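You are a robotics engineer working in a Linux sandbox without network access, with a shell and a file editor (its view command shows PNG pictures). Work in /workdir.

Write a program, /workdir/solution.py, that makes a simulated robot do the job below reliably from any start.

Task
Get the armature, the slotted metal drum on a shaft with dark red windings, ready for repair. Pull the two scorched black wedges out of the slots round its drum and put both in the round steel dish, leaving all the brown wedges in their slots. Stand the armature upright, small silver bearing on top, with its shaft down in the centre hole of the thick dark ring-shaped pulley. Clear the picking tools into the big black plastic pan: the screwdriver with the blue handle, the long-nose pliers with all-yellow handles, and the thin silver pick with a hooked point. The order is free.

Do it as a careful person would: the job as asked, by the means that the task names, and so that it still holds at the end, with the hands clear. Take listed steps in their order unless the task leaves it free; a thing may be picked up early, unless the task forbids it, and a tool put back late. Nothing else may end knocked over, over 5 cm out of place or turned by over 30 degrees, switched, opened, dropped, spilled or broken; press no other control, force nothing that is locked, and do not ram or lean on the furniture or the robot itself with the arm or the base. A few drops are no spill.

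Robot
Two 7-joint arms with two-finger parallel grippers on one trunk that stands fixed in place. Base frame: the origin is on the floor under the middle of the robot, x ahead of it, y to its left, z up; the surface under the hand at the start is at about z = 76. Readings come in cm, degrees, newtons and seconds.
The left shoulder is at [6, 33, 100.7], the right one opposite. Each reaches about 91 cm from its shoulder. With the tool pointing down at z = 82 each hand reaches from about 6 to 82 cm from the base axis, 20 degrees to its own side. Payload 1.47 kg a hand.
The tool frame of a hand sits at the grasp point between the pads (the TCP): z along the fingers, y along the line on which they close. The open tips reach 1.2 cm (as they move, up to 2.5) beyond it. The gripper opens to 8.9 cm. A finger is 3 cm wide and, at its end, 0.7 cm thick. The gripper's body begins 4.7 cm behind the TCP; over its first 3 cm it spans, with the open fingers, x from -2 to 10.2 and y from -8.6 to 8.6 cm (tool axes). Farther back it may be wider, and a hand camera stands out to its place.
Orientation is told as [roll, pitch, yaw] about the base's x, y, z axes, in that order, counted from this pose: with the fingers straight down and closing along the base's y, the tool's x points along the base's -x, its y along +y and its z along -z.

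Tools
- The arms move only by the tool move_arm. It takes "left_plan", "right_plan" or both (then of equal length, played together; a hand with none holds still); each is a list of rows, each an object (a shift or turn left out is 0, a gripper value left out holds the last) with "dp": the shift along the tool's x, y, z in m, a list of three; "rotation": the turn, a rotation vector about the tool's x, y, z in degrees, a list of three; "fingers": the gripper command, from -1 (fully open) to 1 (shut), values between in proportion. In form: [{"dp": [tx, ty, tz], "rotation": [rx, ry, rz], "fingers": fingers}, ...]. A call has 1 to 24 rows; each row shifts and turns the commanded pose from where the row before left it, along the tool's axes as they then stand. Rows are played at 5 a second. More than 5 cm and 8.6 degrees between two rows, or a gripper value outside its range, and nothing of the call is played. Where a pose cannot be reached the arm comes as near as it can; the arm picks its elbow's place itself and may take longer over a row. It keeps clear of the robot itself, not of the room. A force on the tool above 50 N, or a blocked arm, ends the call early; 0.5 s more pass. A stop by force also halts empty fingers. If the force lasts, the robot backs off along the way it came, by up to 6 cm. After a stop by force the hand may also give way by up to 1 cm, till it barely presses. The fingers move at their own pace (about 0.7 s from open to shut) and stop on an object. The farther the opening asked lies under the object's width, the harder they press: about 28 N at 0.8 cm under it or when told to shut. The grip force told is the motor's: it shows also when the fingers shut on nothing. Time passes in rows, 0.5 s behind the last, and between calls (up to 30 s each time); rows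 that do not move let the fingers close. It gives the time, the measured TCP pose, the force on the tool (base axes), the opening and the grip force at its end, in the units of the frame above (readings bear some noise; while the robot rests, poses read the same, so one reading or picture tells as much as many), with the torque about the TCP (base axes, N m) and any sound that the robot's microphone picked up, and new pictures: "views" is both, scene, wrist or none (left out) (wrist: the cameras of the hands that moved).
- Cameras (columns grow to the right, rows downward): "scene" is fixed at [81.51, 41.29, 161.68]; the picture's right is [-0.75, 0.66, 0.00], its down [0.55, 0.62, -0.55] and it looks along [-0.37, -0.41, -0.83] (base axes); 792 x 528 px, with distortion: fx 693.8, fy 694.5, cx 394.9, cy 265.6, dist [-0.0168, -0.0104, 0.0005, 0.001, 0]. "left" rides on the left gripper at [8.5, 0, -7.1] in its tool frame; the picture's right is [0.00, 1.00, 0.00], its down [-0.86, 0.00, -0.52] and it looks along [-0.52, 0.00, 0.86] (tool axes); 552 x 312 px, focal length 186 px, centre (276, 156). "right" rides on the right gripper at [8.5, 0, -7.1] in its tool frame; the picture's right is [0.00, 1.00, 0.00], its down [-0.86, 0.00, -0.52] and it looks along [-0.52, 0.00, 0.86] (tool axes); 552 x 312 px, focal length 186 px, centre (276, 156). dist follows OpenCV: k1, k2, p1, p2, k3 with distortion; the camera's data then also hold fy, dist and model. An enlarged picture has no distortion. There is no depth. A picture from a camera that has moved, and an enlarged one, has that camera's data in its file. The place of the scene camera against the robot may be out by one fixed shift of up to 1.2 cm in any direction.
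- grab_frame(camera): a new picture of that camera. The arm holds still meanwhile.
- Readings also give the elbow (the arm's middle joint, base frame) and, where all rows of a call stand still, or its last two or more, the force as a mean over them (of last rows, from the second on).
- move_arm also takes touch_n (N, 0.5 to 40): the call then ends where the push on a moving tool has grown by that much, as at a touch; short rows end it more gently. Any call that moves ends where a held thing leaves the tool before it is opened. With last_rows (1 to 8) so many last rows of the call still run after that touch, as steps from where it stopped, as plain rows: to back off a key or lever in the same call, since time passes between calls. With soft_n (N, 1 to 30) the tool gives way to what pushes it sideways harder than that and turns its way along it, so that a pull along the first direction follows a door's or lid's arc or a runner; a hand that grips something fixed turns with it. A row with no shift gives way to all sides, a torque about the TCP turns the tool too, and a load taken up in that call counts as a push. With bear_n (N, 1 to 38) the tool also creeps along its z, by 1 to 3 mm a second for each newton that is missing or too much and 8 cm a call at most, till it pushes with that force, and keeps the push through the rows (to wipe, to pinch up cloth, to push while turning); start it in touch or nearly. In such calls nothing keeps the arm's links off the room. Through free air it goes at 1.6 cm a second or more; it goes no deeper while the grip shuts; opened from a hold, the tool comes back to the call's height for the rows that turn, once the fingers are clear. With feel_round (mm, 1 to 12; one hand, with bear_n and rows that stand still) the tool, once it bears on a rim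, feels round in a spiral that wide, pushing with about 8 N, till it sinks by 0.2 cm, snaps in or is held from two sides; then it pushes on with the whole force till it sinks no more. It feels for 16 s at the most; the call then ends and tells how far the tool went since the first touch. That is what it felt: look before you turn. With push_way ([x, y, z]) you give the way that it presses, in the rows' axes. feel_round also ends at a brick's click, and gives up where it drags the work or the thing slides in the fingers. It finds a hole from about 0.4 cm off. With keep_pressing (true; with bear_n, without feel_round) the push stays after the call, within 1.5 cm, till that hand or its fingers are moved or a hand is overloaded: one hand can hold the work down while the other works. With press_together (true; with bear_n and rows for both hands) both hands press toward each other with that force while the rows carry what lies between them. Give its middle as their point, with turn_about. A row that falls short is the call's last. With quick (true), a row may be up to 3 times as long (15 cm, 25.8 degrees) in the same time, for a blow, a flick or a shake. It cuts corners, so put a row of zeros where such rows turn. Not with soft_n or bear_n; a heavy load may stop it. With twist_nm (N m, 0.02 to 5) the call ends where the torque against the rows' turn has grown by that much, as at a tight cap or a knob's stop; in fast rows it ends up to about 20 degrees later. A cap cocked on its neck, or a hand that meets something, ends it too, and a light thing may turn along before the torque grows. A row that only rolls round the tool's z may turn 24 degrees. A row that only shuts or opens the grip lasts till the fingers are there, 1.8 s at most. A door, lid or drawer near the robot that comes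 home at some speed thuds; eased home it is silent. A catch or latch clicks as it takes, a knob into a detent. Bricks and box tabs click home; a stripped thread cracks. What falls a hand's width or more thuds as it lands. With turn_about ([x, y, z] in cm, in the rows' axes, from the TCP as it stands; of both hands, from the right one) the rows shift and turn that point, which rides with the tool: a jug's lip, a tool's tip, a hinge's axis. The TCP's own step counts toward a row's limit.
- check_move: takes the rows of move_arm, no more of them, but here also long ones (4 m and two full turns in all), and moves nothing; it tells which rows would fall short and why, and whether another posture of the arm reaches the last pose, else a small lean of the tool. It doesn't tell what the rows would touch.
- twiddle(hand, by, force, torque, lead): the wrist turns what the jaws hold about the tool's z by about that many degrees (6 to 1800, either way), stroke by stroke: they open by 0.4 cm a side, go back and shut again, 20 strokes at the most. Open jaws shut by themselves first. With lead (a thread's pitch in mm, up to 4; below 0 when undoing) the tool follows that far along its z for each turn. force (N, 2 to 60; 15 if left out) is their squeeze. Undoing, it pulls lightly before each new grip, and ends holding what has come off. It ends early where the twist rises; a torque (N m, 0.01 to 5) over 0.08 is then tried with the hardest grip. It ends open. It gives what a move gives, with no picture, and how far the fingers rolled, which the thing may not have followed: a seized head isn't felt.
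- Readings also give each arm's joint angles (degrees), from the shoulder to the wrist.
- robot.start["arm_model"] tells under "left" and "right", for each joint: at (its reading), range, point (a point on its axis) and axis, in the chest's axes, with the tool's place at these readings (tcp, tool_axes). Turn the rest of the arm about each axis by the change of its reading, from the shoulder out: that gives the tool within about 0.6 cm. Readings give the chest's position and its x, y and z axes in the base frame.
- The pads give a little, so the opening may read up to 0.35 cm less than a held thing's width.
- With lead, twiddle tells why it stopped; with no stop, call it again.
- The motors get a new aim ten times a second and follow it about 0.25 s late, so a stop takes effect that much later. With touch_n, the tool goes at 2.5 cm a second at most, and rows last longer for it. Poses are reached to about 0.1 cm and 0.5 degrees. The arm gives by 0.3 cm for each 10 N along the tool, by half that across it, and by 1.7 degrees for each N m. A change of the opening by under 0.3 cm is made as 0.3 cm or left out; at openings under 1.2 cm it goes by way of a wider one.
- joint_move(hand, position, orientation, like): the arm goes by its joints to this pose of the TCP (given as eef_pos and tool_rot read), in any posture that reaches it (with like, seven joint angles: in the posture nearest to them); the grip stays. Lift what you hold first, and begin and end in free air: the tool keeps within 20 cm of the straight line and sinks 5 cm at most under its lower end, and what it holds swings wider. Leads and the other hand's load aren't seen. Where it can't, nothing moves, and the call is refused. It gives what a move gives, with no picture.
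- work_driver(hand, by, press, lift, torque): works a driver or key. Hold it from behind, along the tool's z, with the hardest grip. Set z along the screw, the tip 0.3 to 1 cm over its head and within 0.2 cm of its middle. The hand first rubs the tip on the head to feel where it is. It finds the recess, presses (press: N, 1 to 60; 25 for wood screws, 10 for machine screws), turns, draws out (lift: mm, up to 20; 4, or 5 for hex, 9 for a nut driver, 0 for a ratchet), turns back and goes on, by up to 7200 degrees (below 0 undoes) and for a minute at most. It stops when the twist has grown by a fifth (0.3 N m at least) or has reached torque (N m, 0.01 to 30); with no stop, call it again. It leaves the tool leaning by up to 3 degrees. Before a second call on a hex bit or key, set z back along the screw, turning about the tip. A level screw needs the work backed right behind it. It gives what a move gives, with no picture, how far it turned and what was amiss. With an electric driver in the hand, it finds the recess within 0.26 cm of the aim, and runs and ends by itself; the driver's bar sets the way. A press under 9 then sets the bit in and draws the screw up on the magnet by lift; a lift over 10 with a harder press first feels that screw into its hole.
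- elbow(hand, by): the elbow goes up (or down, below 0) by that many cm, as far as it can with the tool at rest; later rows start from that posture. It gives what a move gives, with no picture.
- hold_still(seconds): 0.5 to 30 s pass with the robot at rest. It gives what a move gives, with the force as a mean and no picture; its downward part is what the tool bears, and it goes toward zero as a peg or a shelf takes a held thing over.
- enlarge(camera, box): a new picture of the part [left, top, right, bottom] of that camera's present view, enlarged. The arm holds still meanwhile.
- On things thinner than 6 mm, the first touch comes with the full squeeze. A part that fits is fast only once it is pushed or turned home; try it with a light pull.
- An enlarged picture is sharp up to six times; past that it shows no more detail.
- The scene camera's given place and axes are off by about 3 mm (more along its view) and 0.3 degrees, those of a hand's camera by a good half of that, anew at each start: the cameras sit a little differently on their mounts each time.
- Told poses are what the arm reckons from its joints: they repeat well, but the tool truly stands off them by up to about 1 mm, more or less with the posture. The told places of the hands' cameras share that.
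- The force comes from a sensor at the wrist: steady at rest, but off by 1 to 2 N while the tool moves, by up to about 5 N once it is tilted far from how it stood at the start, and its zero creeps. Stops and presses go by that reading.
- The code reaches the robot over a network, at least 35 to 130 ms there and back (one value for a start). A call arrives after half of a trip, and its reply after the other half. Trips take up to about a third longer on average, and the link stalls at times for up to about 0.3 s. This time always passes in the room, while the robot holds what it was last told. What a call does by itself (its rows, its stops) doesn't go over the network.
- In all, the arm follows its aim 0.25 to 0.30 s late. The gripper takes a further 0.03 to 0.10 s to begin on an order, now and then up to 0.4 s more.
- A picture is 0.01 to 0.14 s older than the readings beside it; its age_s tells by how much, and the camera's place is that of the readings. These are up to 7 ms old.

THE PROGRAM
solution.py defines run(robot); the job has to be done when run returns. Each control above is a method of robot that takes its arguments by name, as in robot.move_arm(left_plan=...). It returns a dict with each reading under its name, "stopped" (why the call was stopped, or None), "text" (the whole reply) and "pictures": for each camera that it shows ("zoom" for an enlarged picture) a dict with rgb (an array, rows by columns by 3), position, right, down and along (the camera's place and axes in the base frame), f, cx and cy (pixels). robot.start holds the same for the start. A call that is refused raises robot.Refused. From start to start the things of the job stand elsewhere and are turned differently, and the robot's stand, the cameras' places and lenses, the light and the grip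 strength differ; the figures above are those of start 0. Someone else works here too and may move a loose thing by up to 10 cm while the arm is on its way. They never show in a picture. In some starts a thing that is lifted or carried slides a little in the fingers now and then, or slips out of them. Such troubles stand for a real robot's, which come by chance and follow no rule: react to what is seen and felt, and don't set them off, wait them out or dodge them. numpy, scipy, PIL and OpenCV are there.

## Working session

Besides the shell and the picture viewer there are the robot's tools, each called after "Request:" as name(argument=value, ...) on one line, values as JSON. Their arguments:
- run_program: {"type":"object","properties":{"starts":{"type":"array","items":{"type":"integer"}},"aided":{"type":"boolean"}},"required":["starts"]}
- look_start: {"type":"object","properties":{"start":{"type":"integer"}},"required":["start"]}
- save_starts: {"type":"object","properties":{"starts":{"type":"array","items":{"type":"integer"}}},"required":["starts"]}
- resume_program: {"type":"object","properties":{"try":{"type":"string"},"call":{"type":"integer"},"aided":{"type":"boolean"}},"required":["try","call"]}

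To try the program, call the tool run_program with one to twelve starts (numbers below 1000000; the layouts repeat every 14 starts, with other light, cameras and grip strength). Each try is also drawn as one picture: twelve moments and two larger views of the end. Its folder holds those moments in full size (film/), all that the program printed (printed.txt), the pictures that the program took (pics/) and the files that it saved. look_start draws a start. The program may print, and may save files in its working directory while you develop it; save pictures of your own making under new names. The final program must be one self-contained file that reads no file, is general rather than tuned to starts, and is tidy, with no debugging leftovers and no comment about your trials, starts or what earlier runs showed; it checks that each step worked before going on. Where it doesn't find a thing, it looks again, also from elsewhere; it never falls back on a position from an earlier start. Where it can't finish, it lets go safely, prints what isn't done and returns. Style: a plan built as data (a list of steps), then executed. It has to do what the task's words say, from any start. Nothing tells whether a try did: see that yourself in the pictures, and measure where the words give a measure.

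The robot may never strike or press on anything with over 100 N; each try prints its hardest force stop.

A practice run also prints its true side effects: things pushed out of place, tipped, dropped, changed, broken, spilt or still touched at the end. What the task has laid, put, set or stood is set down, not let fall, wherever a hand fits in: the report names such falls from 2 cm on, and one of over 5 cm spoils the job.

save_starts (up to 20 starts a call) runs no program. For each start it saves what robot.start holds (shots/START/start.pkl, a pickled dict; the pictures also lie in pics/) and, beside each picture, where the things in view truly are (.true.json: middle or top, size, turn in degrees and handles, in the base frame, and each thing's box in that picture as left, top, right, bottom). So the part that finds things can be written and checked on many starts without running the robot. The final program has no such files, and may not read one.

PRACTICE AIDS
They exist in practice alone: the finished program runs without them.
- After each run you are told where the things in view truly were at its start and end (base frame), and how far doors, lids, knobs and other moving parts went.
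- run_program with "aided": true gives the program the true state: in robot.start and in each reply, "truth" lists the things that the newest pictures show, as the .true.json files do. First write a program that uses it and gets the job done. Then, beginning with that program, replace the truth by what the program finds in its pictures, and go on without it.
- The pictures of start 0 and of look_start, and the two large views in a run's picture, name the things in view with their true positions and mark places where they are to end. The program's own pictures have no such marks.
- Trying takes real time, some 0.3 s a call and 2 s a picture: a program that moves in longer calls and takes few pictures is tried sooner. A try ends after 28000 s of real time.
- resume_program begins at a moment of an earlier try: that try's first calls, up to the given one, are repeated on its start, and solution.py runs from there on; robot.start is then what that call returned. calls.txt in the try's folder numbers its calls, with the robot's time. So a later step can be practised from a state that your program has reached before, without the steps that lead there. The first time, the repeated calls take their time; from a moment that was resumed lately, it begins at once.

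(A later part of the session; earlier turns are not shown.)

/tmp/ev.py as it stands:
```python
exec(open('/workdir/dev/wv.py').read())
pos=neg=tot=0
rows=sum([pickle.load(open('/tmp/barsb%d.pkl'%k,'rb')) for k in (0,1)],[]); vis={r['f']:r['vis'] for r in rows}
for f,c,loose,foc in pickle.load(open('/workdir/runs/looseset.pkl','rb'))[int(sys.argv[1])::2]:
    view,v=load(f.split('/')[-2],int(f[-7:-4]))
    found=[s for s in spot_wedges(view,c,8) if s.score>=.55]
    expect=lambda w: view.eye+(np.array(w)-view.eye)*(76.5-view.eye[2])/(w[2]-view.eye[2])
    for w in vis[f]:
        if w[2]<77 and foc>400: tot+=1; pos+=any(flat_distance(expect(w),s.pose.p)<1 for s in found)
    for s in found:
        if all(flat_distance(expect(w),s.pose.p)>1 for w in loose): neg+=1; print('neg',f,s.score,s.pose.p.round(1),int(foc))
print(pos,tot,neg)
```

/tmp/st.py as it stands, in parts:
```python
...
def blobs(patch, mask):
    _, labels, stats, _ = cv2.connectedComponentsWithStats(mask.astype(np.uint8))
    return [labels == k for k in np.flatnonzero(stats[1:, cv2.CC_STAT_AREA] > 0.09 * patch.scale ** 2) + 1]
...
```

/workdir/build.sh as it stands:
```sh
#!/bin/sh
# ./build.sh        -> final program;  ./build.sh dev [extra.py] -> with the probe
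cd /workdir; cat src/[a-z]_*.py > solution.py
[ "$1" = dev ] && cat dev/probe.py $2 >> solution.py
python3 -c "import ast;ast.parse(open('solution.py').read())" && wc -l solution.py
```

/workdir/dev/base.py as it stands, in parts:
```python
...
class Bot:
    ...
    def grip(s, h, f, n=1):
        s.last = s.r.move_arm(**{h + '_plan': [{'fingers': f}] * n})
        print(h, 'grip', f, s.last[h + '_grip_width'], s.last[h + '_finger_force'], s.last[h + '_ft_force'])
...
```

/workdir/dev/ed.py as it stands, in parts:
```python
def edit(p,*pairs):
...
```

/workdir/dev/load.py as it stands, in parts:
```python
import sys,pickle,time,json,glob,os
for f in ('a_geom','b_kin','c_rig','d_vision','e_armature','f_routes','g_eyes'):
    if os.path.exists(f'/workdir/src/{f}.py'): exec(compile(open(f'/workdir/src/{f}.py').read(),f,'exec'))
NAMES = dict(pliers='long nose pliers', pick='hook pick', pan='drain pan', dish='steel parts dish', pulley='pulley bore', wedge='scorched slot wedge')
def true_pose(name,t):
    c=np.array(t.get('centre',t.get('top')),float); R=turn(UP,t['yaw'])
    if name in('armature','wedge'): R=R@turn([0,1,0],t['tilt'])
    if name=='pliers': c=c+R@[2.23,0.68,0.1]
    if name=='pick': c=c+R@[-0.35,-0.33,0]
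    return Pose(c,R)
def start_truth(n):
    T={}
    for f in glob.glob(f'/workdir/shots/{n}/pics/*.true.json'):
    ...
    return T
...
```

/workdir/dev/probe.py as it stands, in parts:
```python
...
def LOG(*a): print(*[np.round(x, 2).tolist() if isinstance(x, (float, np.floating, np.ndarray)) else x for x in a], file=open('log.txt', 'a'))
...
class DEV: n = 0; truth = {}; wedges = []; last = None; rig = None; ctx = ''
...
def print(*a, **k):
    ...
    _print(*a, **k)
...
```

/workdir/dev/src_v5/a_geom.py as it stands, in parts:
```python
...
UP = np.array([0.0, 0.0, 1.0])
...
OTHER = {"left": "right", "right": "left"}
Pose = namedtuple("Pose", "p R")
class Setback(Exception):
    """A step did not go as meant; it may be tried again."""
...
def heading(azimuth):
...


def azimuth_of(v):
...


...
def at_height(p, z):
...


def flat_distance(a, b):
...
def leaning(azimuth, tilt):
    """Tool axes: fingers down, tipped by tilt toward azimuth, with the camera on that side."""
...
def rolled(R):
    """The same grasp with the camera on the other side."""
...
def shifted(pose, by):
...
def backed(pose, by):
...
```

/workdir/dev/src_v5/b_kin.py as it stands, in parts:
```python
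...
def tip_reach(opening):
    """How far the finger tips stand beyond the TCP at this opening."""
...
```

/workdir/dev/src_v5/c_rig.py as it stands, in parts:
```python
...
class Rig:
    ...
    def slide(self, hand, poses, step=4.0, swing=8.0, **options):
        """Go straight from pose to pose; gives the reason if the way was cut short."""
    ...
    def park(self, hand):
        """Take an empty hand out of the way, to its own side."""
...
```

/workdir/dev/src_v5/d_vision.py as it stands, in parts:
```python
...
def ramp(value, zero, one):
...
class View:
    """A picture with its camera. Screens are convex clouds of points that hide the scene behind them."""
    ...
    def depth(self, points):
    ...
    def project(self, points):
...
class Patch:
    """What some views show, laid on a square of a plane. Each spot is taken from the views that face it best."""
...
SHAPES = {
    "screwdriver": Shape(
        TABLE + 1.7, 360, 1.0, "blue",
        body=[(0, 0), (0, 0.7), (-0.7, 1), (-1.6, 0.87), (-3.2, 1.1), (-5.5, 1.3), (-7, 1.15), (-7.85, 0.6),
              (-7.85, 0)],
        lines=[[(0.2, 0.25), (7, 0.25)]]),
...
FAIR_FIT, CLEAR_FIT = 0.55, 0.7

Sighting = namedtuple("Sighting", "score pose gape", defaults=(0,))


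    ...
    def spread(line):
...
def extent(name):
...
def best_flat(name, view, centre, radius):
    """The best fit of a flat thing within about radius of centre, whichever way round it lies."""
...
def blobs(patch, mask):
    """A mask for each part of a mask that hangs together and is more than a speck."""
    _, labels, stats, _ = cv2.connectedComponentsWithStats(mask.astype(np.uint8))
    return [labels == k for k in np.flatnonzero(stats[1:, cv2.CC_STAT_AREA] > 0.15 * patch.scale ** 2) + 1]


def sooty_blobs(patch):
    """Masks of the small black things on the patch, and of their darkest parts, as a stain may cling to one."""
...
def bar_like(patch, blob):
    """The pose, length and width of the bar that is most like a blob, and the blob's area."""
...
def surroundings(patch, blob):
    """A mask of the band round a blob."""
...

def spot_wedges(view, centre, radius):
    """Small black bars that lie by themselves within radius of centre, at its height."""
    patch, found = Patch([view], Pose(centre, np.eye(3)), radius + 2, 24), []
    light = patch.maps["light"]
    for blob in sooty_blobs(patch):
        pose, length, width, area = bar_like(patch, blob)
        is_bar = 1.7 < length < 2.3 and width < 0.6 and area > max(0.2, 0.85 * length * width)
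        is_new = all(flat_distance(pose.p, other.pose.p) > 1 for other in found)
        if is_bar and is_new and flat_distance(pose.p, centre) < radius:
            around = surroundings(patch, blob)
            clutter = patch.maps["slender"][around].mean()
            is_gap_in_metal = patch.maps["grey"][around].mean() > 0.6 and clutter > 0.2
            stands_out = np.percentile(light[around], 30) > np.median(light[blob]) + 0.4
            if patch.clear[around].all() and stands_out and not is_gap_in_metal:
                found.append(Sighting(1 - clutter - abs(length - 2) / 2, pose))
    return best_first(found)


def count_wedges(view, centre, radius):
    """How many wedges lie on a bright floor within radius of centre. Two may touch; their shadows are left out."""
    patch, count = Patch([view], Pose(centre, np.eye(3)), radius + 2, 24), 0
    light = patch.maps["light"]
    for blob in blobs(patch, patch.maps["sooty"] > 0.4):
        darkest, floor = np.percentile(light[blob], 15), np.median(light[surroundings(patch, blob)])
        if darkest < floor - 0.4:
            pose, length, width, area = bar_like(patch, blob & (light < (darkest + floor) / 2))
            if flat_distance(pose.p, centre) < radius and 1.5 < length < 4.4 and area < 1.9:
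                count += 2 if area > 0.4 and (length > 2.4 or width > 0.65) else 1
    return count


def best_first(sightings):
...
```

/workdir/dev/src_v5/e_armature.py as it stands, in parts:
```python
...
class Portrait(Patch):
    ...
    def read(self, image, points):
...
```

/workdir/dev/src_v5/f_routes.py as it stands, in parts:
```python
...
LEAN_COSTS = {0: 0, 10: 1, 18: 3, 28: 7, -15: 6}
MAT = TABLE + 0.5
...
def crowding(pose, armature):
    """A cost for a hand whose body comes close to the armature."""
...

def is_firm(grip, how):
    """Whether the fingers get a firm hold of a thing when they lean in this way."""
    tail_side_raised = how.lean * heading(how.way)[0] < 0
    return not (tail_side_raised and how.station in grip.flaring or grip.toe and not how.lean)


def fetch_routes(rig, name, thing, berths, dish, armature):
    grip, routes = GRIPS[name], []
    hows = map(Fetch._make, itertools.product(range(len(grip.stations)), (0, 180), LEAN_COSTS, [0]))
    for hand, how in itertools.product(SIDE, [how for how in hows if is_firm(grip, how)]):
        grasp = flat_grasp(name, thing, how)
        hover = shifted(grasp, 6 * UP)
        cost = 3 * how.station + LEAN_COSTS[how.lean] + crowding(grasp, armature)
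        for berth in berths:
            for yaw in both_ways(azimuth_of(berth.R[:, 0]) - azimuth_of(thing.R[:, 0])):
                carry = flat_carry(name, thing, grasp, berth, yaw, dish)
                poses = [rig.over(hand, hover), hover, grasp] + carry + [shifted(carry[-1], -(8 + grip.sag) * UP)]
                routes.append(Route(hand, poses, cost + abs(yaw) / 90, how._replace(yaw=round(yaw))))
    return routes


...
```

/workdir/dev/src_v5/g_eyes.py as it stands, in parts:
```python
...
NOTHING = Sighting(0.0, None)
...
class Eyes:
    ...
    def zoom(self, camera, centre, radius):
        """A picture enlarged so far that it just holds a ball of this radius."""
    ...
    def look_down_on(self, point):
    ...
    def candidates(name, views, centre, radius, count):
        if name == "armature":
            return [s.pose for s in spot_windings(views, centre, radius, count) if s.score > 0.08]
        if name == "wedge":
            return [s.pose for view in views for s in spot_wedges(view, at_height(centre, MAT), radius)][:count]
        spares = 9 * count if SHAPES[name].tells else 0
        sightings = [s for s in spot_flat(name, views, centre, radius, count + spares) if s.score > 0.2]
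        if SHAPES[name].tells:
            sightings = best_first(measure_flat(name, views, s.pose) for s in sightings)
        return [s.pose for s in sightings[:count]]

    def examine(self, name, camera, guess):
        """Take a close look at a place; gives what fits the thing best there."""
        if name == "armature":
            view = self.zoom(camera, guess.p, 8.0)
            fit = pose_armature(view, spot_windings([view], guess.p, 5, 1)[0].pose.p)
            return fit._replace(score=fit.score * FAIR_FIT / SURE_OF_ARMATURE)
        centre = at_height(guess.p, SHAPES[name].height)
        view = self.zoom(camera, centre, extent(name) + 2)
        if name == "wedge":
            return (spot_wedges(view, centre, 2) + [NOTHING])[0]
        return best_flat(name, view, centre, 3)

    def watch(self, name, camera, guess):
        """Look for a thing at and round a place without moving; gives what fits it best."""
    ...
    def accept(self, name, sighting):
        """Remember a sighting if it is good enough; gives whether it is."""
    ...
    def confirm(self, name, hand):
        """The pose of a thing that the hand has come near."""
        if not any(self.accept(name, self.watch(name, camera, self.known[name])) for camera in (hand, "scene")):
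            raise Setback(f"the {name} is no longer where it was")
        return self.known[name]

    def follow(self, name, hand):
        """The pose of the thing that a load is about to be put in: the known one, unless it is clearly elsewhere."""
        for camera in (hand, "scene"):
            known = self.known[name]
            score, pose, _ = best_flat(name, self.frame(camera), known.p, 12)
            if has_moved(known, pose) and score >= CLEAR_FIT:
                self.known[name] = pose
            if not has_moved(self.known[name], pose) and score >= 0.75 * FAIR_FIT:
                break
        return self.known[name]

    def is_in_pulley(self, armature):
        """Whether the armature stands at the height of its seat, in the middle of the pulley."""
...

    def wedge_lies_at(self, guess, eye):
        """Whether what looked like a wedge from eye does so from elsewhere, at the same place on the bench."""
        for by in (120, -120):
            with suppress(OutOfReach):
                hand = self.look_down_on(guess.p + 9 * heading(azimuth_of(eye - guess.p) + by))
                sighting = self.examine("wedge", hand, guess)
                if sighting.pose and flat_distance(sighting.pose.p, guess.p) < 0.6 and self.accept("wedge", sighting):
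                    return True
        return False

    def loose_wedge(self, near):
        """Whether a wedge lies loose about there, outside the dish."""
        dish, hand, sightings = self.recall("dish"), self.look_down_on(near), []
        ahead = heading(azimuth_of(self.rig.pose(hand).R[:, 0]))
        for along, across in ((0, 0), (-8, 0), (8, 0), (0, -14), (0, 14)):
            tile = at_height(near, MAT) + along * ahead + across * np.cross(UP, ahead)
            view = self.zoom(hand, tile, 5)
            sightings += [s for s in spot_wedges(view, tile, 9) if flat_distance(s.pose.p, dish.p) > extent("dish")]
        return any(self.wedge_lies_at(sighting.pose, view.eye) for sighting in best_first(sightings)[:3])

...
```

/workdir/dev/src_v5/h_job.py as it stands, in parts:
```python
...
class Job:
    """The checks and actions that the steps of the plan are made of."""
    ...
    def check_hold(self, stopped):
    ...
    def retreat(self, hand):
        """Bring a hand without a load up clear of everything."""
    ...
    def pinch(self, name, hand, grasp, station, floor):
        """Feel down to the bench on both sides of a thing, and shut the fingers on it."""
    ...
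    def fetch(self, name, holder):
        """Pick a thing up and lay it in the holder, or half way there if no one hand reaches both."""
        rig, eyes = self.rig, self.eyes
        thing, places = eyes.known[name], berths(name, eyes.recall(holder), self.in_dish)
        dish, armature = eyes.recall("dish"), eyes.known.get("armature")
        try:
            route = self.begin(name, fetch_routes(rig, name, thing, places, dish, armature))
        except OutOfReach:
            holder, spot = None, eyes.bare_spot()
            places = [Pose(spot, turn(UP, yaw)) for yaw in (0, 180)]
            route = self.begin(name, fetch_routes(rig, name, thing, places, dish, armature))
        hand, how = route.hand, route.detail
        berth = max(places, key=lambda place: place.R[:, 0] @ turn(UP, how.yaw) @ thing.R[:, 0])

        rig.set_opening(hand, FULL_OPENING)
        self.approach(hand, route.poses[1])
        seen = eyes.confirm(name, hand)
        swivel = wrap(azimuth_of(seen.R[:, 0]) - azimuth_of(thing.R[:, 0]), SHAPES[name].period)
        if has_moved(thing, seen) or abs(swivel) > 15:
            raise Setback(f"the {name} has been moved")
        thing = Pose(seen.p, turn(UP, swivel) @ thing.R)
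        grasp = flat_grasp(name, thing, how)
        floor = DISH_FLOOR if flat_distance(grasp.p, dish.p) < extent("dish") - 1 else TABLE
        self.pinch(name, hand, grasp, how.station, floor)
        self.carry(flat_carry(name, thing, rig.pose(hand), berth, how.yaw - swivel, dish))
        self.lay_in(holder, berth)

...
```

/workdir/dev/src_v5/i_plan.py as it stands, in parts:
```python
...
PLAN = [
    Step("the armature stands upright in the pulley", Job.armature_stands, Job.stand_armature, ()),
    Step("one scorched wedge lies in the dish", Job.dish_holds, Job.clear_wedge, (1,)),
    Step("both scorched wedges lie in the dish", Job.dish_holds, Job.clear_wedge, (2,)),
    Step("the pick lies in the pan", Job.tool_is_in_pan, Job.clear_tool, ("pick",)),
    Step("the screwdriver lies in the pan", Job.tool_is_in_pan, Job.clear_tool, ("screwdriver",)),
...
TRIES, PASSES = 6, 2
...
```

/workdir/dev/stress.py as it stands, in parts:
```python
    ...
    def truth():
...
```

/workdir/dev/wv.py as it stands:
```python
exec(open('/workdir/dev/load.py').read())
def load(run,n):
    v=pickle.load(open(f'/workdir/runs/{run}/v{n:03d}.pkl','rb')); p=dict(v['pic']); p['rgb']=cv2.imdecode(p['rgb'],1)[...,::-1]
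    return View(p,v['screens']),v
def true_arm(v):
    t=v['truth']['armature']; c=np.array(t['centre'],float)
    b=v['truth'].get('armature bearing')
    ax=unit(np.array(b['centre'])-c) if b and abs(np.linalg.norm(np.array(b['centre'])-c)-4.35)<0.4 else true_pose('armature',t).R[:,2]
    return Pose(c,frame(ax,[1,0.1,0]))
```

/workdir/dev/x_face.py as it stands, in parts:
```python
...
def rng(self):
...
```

View /tmp/a.png

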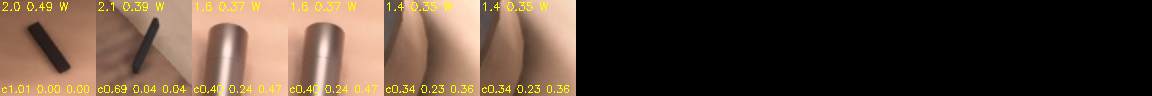

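```bash
cd /workdir; cat dev/ed.py; cat > /tmp/e1.py <<'EOF'
exec(open('/workdir/dev/ed.py').read())
edit('d_vision.py',
 ("stats[1:, cv2.CC_STAT_AREA] > 0.15 * patch.scale ** 2", "stats[1:, cv2.CC_STAT_AREA] > 0.09 * patch.scale ** 2"),
 ('Sighting = namedtuple("Sighting", "score pose gape", defaults=(0,))\n',
  'Sighting = namedtuple("Sighting", "score pose gape", defaults=(0,))\n'
  'Bar = namedtuple("Bar", "pose length contrast barer fuller")    # with how cluttered it is round either end\n'),
 (("def spot_wedges(view, centre, radius):", "def count_wedges("), '''def dark_bars(view, centre, radius):
    """The small dark bars that show within radius of centre, at its height. Each points to its barer end."""
    patch = Patch([view], Pose(centre, np.eye(3)), radius + 2, 24)
    light, clutter = patch.maps["light"], patch.maps["slender"]
    for blob in sooty_blobs(patch):
        pose, length, width, area = bar_like(patch, blob)
        if length < 2.8 and 0.1 < width < 0.6 and area > 0.85 * length * width:
            around, ahead = surroundings(patch, blob), (patch.points - pose.p) @ pose.R[:, 0] > 0
            ends = [clutter[around & half].mean() for half in (ahead, ~ahead)] if patch.clear[around].all() else None
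            is_gap_in_metal = patch.maps["grey"][around].mean() > 0.6 and clutter[around].mean() > 0.2
            contrast = np.percentile(light[around], 30) - np.median(light[blob])
            if ends and contrast > 0.25 and not is_gap_in_metal and flat_distance(pose.p, centre) < radius:
                yield Bar(pose if ends[0] < ends[1] else Pose(pose.p, rolled(pose.R)), length, contrast, *sorted(ends))


def spot_wedges(view, centre, radius):
    """The wedges within radius of centre. One that leans on something or stands on end looks short, and is higher."""
    found = []
    for bar in dark_bars(view, centre, radius):
        lies = 1.7 < bar.length < 2.3 and bar.contrast > 0.4
        leans = 1.2 < bar.length < 2.3 and bar.barer < 0.12
        stands_on_end = bar.length < 1.2 and bar.contrast > 0.58 and bar.fuller < 0.22
        sight = view.eye - bar.pose.p
        pose = shifted(bar.pose, sight / sight[2] * ramp(bar.length, 1.9, 0.9))
        if (lies or leans or stands_on_end) and all(flat_distance(pose.p, other.pose.p) > 1 for other in found):
            found.append(Sighting(1 - (bar.barer + bar.fuller) / 2 - abs(bar.length - 2) / 4, pose))
    return best_first(found)


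'''))
EOF
python3 /tmp/e1.py; sed -n '/^def dark_bars/,/^def best_first/p' src/d_vision.py | head -60; python3 /tmp/ev.py 0 & python3 /tmp/ev.py 1; wait
```

```text
def edit(p,*pairs):
    p='/workdir/src/'+p; s=open(p).read()
    for a,b in pairs:
        if isinstance(a,tuple):
            i=s.index(a[0]); j=s.index(a[1],i) if a[1] else len(s); s=s[:i]+b+s[j:]
        else:
            assert a in s,(p,a); s=s.replace(a,b)
    open(p,'w').write(s)
def dark_bars(view, centre, radius):
    """The small dark bars that show within radius of centre, at its height. Each points to its barer end."""
    patch = Patch([view], Pose(centre, np.eye(3)), radius + 2, 24)
    light, clutter = patch.maps["light"], patch.maps["slender"]
    for blob in sooty_blobs(patch):
        pose, length, width, area = bar_like(patch, blob)
        if length < 2.8 and 0.1 < width < 0.6 and area > 0.85 * length * width:
            around, ahead = surroundings(patch, blob), (patch.points - pose.p) @ pose.R[:, 0] > 0
            ends = [clutter[around & half].mean() for half in (ahead, ~ahead)] if patch.clear[around].all() else None
            is_gap_in_metal = patch.maps["grey"][around].mean() > 0.6 and clutter[around].mean() > 0.2
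            contrast = np.percentile(light[around], 30) - np.median(light[blob])
            if ends and contrast > 0.25 and not is_gap_in_metal and flat_distance(pose.p, centre) < radius:
                yield Bar(pose if ends[0] < ends[1] else Pose(pose.p, rolled(pose.R)), length, contrast, *sorted(ends))


def spot_wedges(view, centre, radius):
    """The wedges within radius of centre. One that leans on something or stands on end looks short, and is higher."""
    found = []
    for bar in dark_bars(view, centre, radius):
        lies = 1.7 < bar.length < 2.3 and bar.contrast > 0.4
        leans = 1.2 < bar.length < 2.3 and bar.barer < 0.12
        stands_on_end = bar.length < 1.2 and bar.contrast > 0.58 and bar.fuller < 0.22
        sight = view.eye - bar.pose.p
        pose = shifted(bar.pose, sight / sight[2] * ramp(bar.length, 1.9, 0.9))
        if (lies or leans or stands_on_end) and all(flat_distance(pose.p, other.pose.p) > 1 for other in found):
            found.append(Sighting(1 - (bar.barer + bar.fuller) / 2 - abs(bar.length - 2) / 4, pose))
    return best_first(found)


def count_wedges(view, centre, radius):
    """How many wedges lie on a bright floor within radius of centre. Two may touch; their shadows are left out."""
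    patch, count = Patch([view], Pose(centre, np.eye(3)), radius + 2, 24), 0
    light = patch.maps["light"]
    for blob in blobs(patch, patch.maps["sooty"] > 0.4):
        darkest, floor = np.percentile(light[blob], 15), np.median(light[surroundings(patch, blob)])
        if darkest < floor - 0.4:
            pose, length, width, area = bar_like(patch, blob & (light < (darkest + floor) / 2))
            if flat_distance(pose.p, centre) < radius and 1.5 < length < 4.4 and area < 1.9:
                count += 2 if area > 0.4 and (length > 2.4 or width > 0.65) else 1
    return count


def best_first(sightings):
neg /workdir/runs/014_start21/v081.pkl 0.5862703955678621 [72.9 -1.4 76.5] 908
neg /workdir/runs/014_start21/v108.pkl 0.5814715295941403 [71.6 10.2 76.5] 911
neg /workdir/runs/014_start30/v167.pkl 0.7651070446470607 [66.4  2.3 76.8] 185
neg /workdir/runs/023_start77/v068.pkl 0.7648325450495033 [52.6 -0.8 76.9] 185
neg /workdir/runs/023_start77/v199.pkl 0.5749070046483722 [41.5 16.6 76.7] 185
119 126 5
neg /workdir/runs/017_start62/v272.pkl 0.8060339236824823 [66.6  2.3 76.8] 185
neg /workdir/runs/017_start62/v396.pkl 0.75805913377246 [66.6  2.3 76.8] 185
neg /workdir/runs/028_start122/v070.pkl 0.5656374008303666 [58.9 28.4 76.5] 910
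124 132 3
```

```bash
cd /workdir; cat > /tmp/ng.py <<'EOF'
exec(open('/workdir/dev/wv.py').read())
ims=[]
for run,n,p in [('014_start21',81,(72.9,-1.4,76.5)),('014_start21',108,(71.6,10.2,76.5)),('028_start122',70,(58.9,28.4,76.5)),('014_start30',167,(66.4,2.3,76.8))]:
    view,v=load(run,n); p=np.array(p)
    print([(b.pose.p.round(1).tolist(),*np.round(b[1:],2).tolist()) for b in dark_bars(view,at_height(p,MAT),1.2)])
    px=view.project(p); s=int(view.focal[0]/view.depth(p)*3)
    ims.append(cv2.resize(cv2.getRectSubPix(view.rgb.astype(np.uint8),(2*s,2*s),tuple(map(float,px))),(240,240))[...,::-1])
cv2.imwrite('/tmp/a.png',np.hstack(ims))
EOF
python3 /tmp/ng.py
```

```text
[([72.9, -1.4, 76.5], 2.27, 0.53, 0.27, 0.43)]
[([71.6, 10.2, 76.5], 2.3, 0.46, 0.33, 0.37), ([71.6, 10.2, 76.5], 2.3, 0.46, 0.33, 0.37), ([71.6, 10.2, 76.5], 2.28, 0.46, 0.34, 0.37), ([71.6, 10.9, 76.5], 0.36, 0.42, 0.62, 0.77), ([71.5, 10.9, 76.5], 0.52, 0.3, 0.64, 0.77), ([72.5, 11.0, 76.5], 1.11, 0.38, 0.49, 0.72)]
[([58.9, 28.2, 76.5], 0.66, 0.35, 0.52, 0.57), ([58.6, 29.3, 76.5], 1.4, 0.28, 0.48, 0.5), ([58.9, 28.4, 76.5], 2.22, 0.65, 0.31, 0.44), ([58.9, 28.4, 76.5], 1.64, 0.6, 0.4, 0.46)]
[([66.3, 2.7, 76.5], 1.65, 1.0, 0.15, 0.16), ([66.3, 2.6, 76.5], 1.6, 1.01, 0.12, 0.17)]
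```

View /tmp/a.png

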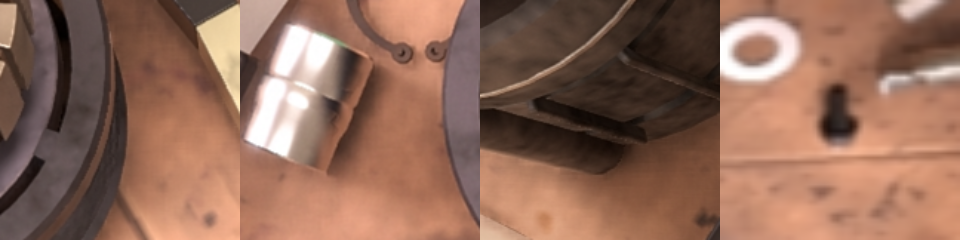

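```bash
cd /workdir; cat > /tmp/e2.py <<'EOF'
exec(open('/workdir/dev/ed.py').read())
edit('d_vision.py',
 (("def dark_bars(view, centre, radius):", "def count_wedges("), '''def dark_bars(view, centre, radius):
    """The small dark bars that show within radius of centre, at its height. Each points to its barer end."""
    patch = Patch([view], Pose(centre, np.eye(3)), radius + 2.5, 24)
    light, clutter = patch.maps["light"], patch.maps["slender"]
    for blob in sooty_blobs(patch):
        pose, length, width, area = bar_like(patch, blob)
        if length > 2.8 or not 0.1 < width < 0.6 or area < 0.85 * length * width:
            continue
        around, ahead = surroundings(patch, blob), (patch.points - pose.p) @ pose.R[:, 0] > 0
        contrast = np.percentile(light[around], 30) - np.median(light[blob])
        is_gap_in_metal = patch.maps["grey"][around].mean() > 0.6 and clutter[around].mean() > 0.2
        is_in_sight = flat_distance(pose.p, centre) < radius and patch.clear[around].all()
        if is_in_sight and contrast > 0.25 and not is_gap_in_metal:
            ends = [clutter[around & half].mean() for half in (ahead, ~ahead)]
            yield Bar(Pose(pose.p, pose.R if ends[0] < ends[1] else rolled(pose.R)), length, contrast, *sorted(ends))


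def spot_wedges(view, centre, radius):
    """The wedges within radius of centre. One that leans on something or stands on end looks short, and is higher."""
    found = []
    for pose, length, contrast, barer, fuller in dark_bars(view, centre, radius):
        lies = 1.7 < length < 2.3 and contrast > 0.4
        leans = 1.2 < length < 2.3 and barer < 0.12
        stands_on_end = length < 1.2 and contrast > 0.58 and fuller < 0.22
        score = max(lies * (1 - (barer + fuller + abs(length - 2)) / 2), FAIR_FIT * (leans or stands_on_end))
        pose = shifted(pose, (view.eye - pose.p) / (view.eye - pose.p)[2] * ramp(length, 1.9, 0.9))
        if score >= FAIR_FIT and all(flat_distance(pose.p, other.pose.p) > 1 for other in found):
            found.append(Sighting(score, pose))
    return best_first(found)


'''))
edit('g_eyes.py',
 ('''        if name == "wedge":
            return [s.pose for view in views for s in spot_wedges(view, at_height(centre, MAT), radius)][:count]
''', ''),
 ('''        view = self.zoom(camera, centre, extent(name) + 2)
        if name == "wedge":
            return (spot_wedges(view, centre, 2) + [NOTHING])[0]
        return best_flat(name, view, centre, 3)
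''', '''        return best_flat(name, self.zoom(camera, centre, extent(name) + 2), centre, 3)
'''),
 ('''        if not any(self.accept(name, self.watch(name, camera, self.known[name])) for camera in (hand, "scene")):
            raise Setback(f"the {name} is no longer where it was")
        return self.known[name]
''', '''        known = self.known[name]
        if name == "wedge":
            is_there = self.sees_wedge(hand, known)
        else:
            is_there = any(self.accept(name, self.watch(name, camera, known)) for camera in (hand, "scene"))
        if not is_there:
            raise Setback(f"the {name} is no longer where it was")
        return self.known[name]
'''),
 (("    def wedge_lies_at(self, guess, eye):", "    def loose_wedge("), '''    def sees_wedge(self, hand, guess):
        """Whether a wedge shows from this hand where one is thought to be; if so, its place is noted."""
        shortest = 1.55 - 1.2 * (guess.p[2] - MAT)
        for bar in dark_bars(self.zoom(hand, guess.p, 3), guess.p, 0.7):
            if bar.length > shortest:
                self.known["wedge"] = Pose(bar.pose.p, guess.R)
                return True
        return False

    def wedge_lies_at(self, guess, eye):
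        """Whether what looked like a wedge from eye does so from elsewhere, at the same place on the bench."""
        for by in (120, -120):
            with suppress(OutOfReach):
                if self.sees_wedge(self.look_down_on(guess.p + 9 * heading(azimuth_of(eye - guess.p) + by)), guess):
                    return True
        return False

'''))
edit('f_routes.py',
 ('''def is_firm(grip, how):
    """Whether the fingers get a firm hold of a thing when they lean in this way."""
    tail_side_raised = how.lean * heading(how.way)[0] < 0
    return not (tail_side_raised and how.station in grip.flaring or grip.toe and not how.lean)
''', '''def is_tail_side_raised(how):
    return how.lean * heading(how.way)[0] < 0


def is_firm(grip, how):
    """Whether the fingers get a firm hold of a thing when they lean in this way."""
    return not (is_tail_side_raised(how) and how.station in grip.flaring or grip.toe and not how.lean)
'''),
 ('''        cost = 3 * how.station + LEAN_COSTS[how.lean] + crowding(grasp, armature)
''', '''        cost = 3 * how.station + LEAN_COSTS[how.lean] + crowding(grasp, armature)
        if grip.toe and is_tail_side_raised(how):       # the fingers would stand on its more cluttered side
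            cost += 7
'''))
edit('h_job.py',
 ('''        self.pinch(name, hand, grasp, how.station, floor)
''', '''        self.pinch(name, hand, grasp, how.station, floor + thing.p[2] - SHAPES[name].height)
'''))
EOF
python3 /tmp/e2.py; python3 /tmp/ev.py 0 & python3 /tmp/ev.py 1; wait; grep -n '"wedge"' src/*.py | cut -c1-170
```

```text
neg /workdir/runs/017_start62/v272.pkl 0.55 [66.6  2.3 76.8] 185
neg /workdir/runs/017_start62/v396.pkl 0.55 [66.6  2.3 76.8] 185
124 132 2
neg /workdir/runs/014_start30/v167.pkl 0.55 [66.4  2.3 76.8] 185
neg /workdir/runs/023_start77/v068.pkl 0.55 [52.6 -0.8 76.9] 185
119 126 2
src/d_vision.py:143:    "wedge": Shape(TABLE + 0.5, 180, 1.0, "sooty", body=[(1, 0), (1, 0.2), (-1, 0.2), (-1, 0)]),
src/f_routes.py:14:    "wedge": Grip((0.0,), (0.3,), 0.22, 1.4, 0.7, 0.4, 0.0, 0.0, toe=0.85),
src/g_eyes.py:188:        if name == "wedge":
src/g_eyes.py:280:                self.known["wedge"] = Pose(bar.pose.p, guess.R)
src/h_job.py:14:    if name == "wedge":
src/h_job.py:71:        if self.load.name in ("wedge", "armature"):
src/h_job.py:139:        too_high = self.lower(CARRY + GRIPS[name].sag - berth.p[2], 1.5 if name == "wedge" else 4.0)
src/h_job.py:140:        if too_high > 1.8 and name == "wedge":      # so light a touch may be the wavering of the force sensor
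src/h_job.py:145:        if name == "wedge" and not holder:
src/h_job.py:147:        self.let_go(hand, 1.4 if name == "wedge" else 0.9)
src/h_job.py:292:            return self.fetch("wedge", "dish")
src/h_job.py:305:            return self.fetch("wedge", "dish")
src/h_job.py:326:        berth = berths("wedge", eyes.recall("dish"), self.in_dish)[0]
src/h_job.py:349:        self.pulled, self.load = self.pulled + 1, Load("wedge", hand, width, [])
```

```bash
cd /workdir; python3 - <<'EOF'
exec(open('/workdir/dev/ed.py').read())
edit('d_vision.py',("leans = 1.2 < length < 2.3 and barer < 0.12\n","leans = 1.2 < length < 2.3 and barer < 0.12 and fuller > 0.25\n"))
EOF
cat > /tmp/dc.py <<'EOF'
exec(open('/workdir/dev/wv.py').read())
a=pickle.load(open('/workdir/runs/dishset.pkl','rb')); b=pickle.load(open('/workdir/runs/dishset2.pkl','rb'))
print(len(a),len(b),type(a[0]),[type(x) for x in a[0]],[type(x) for x in b[0]]); print(a[0] if len(str(a[0]))<400 else '', b[0] if len(str(b[0]))<400 else '')
EOF
python3 /tmp/dc.py; ls /tmp/*.py dev
```

```text
306 302 <class 'tuple'> [<class 'str'>, <class 'numpy.ndarray'>] [<class 'str'>, <class 'numpy.ndarray'>]
('/workdir/runs/020_start62/pics/146_zoom.png', array([ 36.70619305, -12.19822283,  77.4       ])) ('/workdir/runs/020_start62/pics/146_zoom.png', array([ 36.70619305, -11.88076251,  77.4       ]))
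/tmp/an.py
/tmp/an2.py
/tmp/an3.py
/tmp/an4.py
/tmp/c.py
/tmp/d_old.py
/tmp/dc.py
/tmp/droop.py
/tmp/e.py
/tmp/e1.py
/tmp/e2.py
/tmp/ev.py
/tmp/ev2.py
/tmp/feas.py
/tmp/held.py
/tmp/lw.py
/tmp/m.py
/tmp/nf.py
/tmp/ng.py
/tmp/p1.py
/tmp/p2.py
/tmp/p3.py
/tmp/p4.py
/tmp/p5.py
/tmp/p6.py
/tmp/p7.py
/tmp/p8.py
/tmp/p9.py
/tmp/pick.py
/tmp/rest.py
/tmp/sheet.py
/tmp/st.py
/tmp/st2.py
/tmp/t.py
/tmp/t2.py
/tmp/tidy.py
/tmp/u.py
/tmp/x.py

dev:
bars.py
bars2.py
base.py
dbg.py
dishset.py
drop_arm.py
drops.py
drops2.py
drops3.py
ed.py
ends.py
eyes_truth.py
final_v1.py
final_v2.py
final_v3.py
final_v4.py
kin.py
lg.sh
load.py
looseset.py
margins.py
mont.py
old_job.py
pinch_exp.py
pinch_exp2.py
pinch_exp3.py
probe.py
pv.py
reach.py
refuse.py
routecheck.py
show.py
src_v5
stress.py
stress_w.py
surveys.py
t1.py
t2.py
t3.py
t4.py
weval.py
wset.py
wv.py
x_droop.py
x_face.py
x_fall.py
x_lean.py
x_nop.py
x_sag.py
x_slip.py
x_state.py
```

```bash
cd /workdir; cat dev/dishset.py | head -40; cat > /tmp/dc.py <<'EOF'
exec(open('/workdir/dev/wv.py').read())
a=pickle.load(open('/workdir/runs/dishset.pkl','rb'))+pickle.load(open('/workdir/runs/dishset2.pkl','rb'))
seen=set(); rows=[]
for f,c in a:
    if f in seen or not os.path.exists(f): continue
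    seen.add(f)
    d=json.load(open(f[:-4]+'.json')); d['rgb']=cv2.imread(f)[...,::-1]
    view=View(d); patch=Patch([view],Pose(c,np.eye(3)),7.4,24); light=patch.maps['light']
    for blob in blobs(patch, patch.maps["sooty"] > 0.4):
        darkest, floor = np.percentile(light[blob], 15), np.median(light[surroundings(patch, blob)])
        if darkest < floor - 0.4:
            core=blob & (light < (darkest + floor) / 2)
            if core.sum()<4: continue
            pose, length, width, area = bar_like(patch, core)
            if flat_distance(pose.p,c)<5.4 and length<=1.5:
                px=view.project(pose.p); s=int(view.focal[0]/view.depth(pose.p)*2.5)
                im=cv2.resize(cv2.getRectSubPix(view.rgb.astype(np.uint8),(2*s,2*s),tuple(map(float,px))),(120,120))[...,::-1].copy()
                cv2.putText(im,'%.1f %.2f c%.2f'%(length,width,floor-darkest),(1,10),0,.38,(0,0,255)); cv2.putText(im,'r%.1f %s'%(flat_distance(pose.p,c),f.split('/')[3][-7:]),(1,115),0,.38,(0,0,255)); rows.append(im)
print(len(seen),len(rows))
rows=rows[::max(1,len(rows)//60)]
while len(rows)%10 or not rows: rows.append(np.zeros((120,120,3),np.uint8))
cv2.imwrite('/tmp/a.png',np.vstack([np.hstack(rows[i:i+10]) for i in range(0,len(rows),10)]))
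EOF
python3 /tmp/dc.py
```

```text
exec(open('/workdir/dev/load.py').read())
import glob, json
def view_of(f):
    p=json.load(open(f[:-4]+'.json')); p['rgb']=cv2.imread(f)[...,::-1]; return View(p)
if __name__=='__main__':
    out=[]
    for d in sorted(glob.glob('/workdir/runs/0[2-9]*')):
        last=None
        for f in sorted(glob.glob(d+'/pics/*_zoom.json'), key=lambda f:int(f.split('/')[-1].split('_')[0])):
            p=json.load(open(f))
            if p['along'][2]>-0.9: continue
            f=f[:-5]+'.png'
            im=cv2.imread(f)
            if im.shape[1]!=552: continue
            c=im[110:200,230:320].reshape(-1,3).astype(float)
            m=np.median(c,axis=0)
            if m.min()<110 or (m[2]-m[0])>0.3*m[2] or c.std(0).max()>60: continue
            v=view_of(f)
            ray=v.axes.T@np.array([(276-v.centre[0])/v.focal[0],(156-v.centre[1])/v.focal[1],1]); 
            pt=v.eye+ray*(DISH_FLOOR-v.eye[2])/ray[2]
            ppc=v.focal[0]/v.depth(pt)
            if not 17.5<ppc<21.5: continue
            out.append((f,pt))
    pickle.dump(out,open('/workdir/runs/dishset.pkl','wb')); print(len(out))
306 1
```

View /tmp/a.png

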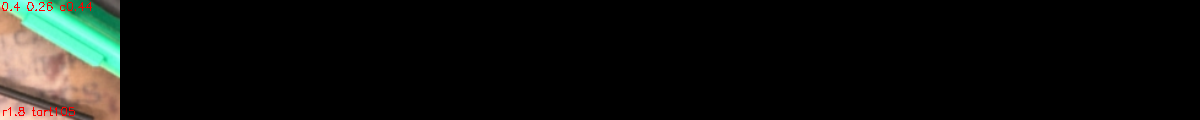

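```bash
cd /workdir; python3 - <<'EOF'
exec(open('/workdir/dev/ed.py').read())
edit('d_vision.py',("radius and 1.5 < length < 4.4 and area < 1.9","radius and 0.5 < length < 4.4 and area < 1.9"))
import pickle
v=pickle.load(open('/workdir/runs/055_start137/v078.pkl','rb'))
for k,t in v['truth'].items(): print(k,{a:b for a,b in t.items() if a in('centre','top','yaw','tilt','size')})
EOF
```

```text
steel parts dish {'centre': [40.1, -37.0, 78.1], 'size': [15.0, 14.6, 4.2], 'yaw': 112.0, 'tilt': 0}
armature {'centre': [80.1, 3.0, 82.3], 'size': [7.6, 7.6, 11.0], 'yaw': -21.0, 'tilt': 0}
pulley bore {'top': [80.2, 3.1, 76.8], 'size': [3.5, 3.5], 'yaw': -90.0}
screwdriver {'centre': [72.0, -20.1, 77.8], 'size': [15.7, 2.6, 2.6], 'yaw': 17.0, 'tilt': 0}
drain pan {'centre': [35.0, -7.5, 78.9], 'size': [22.0, 16.0, 5.8], 'yaw': -60.0, 'tilt': 0}
long nose pliers {'centre': [74.5, -24.1, 77.0], 'size': [12.1, 3.0, 1.0], 'yaw': 14.0, 'tilt': 0}
hook pick {'centre': [64.7, 6.9, 76.9], 'size': [8.9, 1.6, 0.9], 'yaw': -32.0, 'tilt': 0}
compressor {'centre': [63.0, 21.1, 82.0], 'size': [11.8, 14.3, 11.0], 'yaw': -90.0, 'tilt': 0}
socket wrench {'centre': [58.4, 10.0, 76.8], 'size': [12.7, 2.0, 1.2], 'yaw': 4.0, 'tilt': 0}
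cold chisel {'centre': [67.9, 13.4, 77.0], 'size': [24.2, 1.6, 1.1], 'yaw': 1.0, 'tilt': 0}
8 mm spanner {'centre': [71.1, 7.4, 76.7], 'size': [9.3, 2.1, 0.4], 'yaw': 147.0, 'tilt': 0}
deep socket {'centre': [69.2, -9.4, 77.4], 'size': [6.6, 1.8, 1.8], 'yaw': -129.0, 'tilt': 15}
extension bar {'centre': [66.4, -5.6, 77.0], 'size': [9.6, 1.2, 1.2], 'yaw': -164.0, 'tilt': 1}
thrust washer {'centre': [73.8, -4.8, 76.6], 'size': [2.0, 2.0, 0.2], 'yaw': -90.0, 'tilt': 0}
club hammer {'centre': [71.9, -29.4, 78.0], 'size': [30.4, 7.8, 3.4], 'yaw': 6.0, 'tilt': 1}
brush holder {'centre': [90.7, -26.9, 77.7], 'size': [8.1, 5.8, 2.4], 'yaw': -86.0, 'tilt': 0}
short socket {'centre': [76.5, 11.1, 77.6], 'size': [3.0, 2.2, 2.2], 'yaw': 5.0, 'tilt': 15}
circlip {'centre': [80.2, 10.3, 76.6], 'size': [3.4, 3.5, 0.2], 'yaw': -150.0, 'tilt': 0}
pulley {'centre': [80.2, 3.1, 78.3], 'size': [10.4, 10.4, 3.6], 'yaw': -90.0, 'tilt': 0}
clutch plate {'centre': [79.4, 23.7, 77.5], 'size': [10.2, 10.2, 2.0], 'yaw': -80.0, 'tilt': 0}
```

```bash
cd /workdir; cat > dev/x_pose.py <<'EOF'

# ===== DEV: set each wedge down standing or leaning, to exercise the recovery
_carry = Job.carry
def carry(self, poses, step=2.5):
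    if _sys._getframe(1).f_code.co_name != 'pull_wedge': return _carry(self, poses, step)
    if not hasattr(self, 'rng'): self.rng = np.random.default_rng(int(abs(self.rig.robot.start['pictures']['scene']['position'][0]) * 1000) + 5)
    rig, hand = self.rig, self.load.hand
    _carry(self, poses[:1], step); self.retreat(OTHER[hand]); rig.park(OTHER[hand])
    here = rig.pose(hand); tilt = np.degrees(np.arccos(-here.R[2, 2]))
    bottom = here.p + tip_reach(0) * here.R[:, 2] - 0.33 * here.R[:, 0] - 0.55 * UP
    arm = self.eyes.known['armature'].p
    if self.pulled == 1:
        spot, R = at_height(arm + [-13 + self.rng.uniform(-3, 3), -3.5, 0], MAT), here.R
    else:
        t = DEV.truth['extension bar']; along = heading(t['yaw']); n = np.cross(UP, along); n *= np.sign(n[1])
        spot = at_height(np.array(t['centre']) + along * self.rng.uniform(-1.5, 2) + n * self.rng.uniform(1.3, 1.9), MAT)
        R = leaning(azimuth_of(-n) + self.rng.uniform(0, 20), tilt - 27)
    goal = Pose(spot - R @ (here.R.T @ (bottom - here.p)), R)
    rig.slide(hand, [Pose(at_height(goal.p, here.p[2]), R)], step=2.0); rig.slide(hand, [shifted(goal, 2 * UP)], step=1.0)
    rig.slide(hand, [shifted(goal, 0.1 * UP)], step=0.2, touch_n=2.0)
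    LOG('DROP wedge', self.pulled, 'at', spot, 'off', rig.pose(hand).p - goal.p)
    self.spread(hand, 1.4); rig.slide(hand, [backed(rig.pose(hand), 3)], step=0.6)
    self.check_hold('left the tool')
Job.carry = carry
PLAN[:] = PLAN[:3] + PLAN[7:]; PASSES = 1
EOF
./build.sh dev dev/x_pose.py
```

```text
2051 solution.py
```

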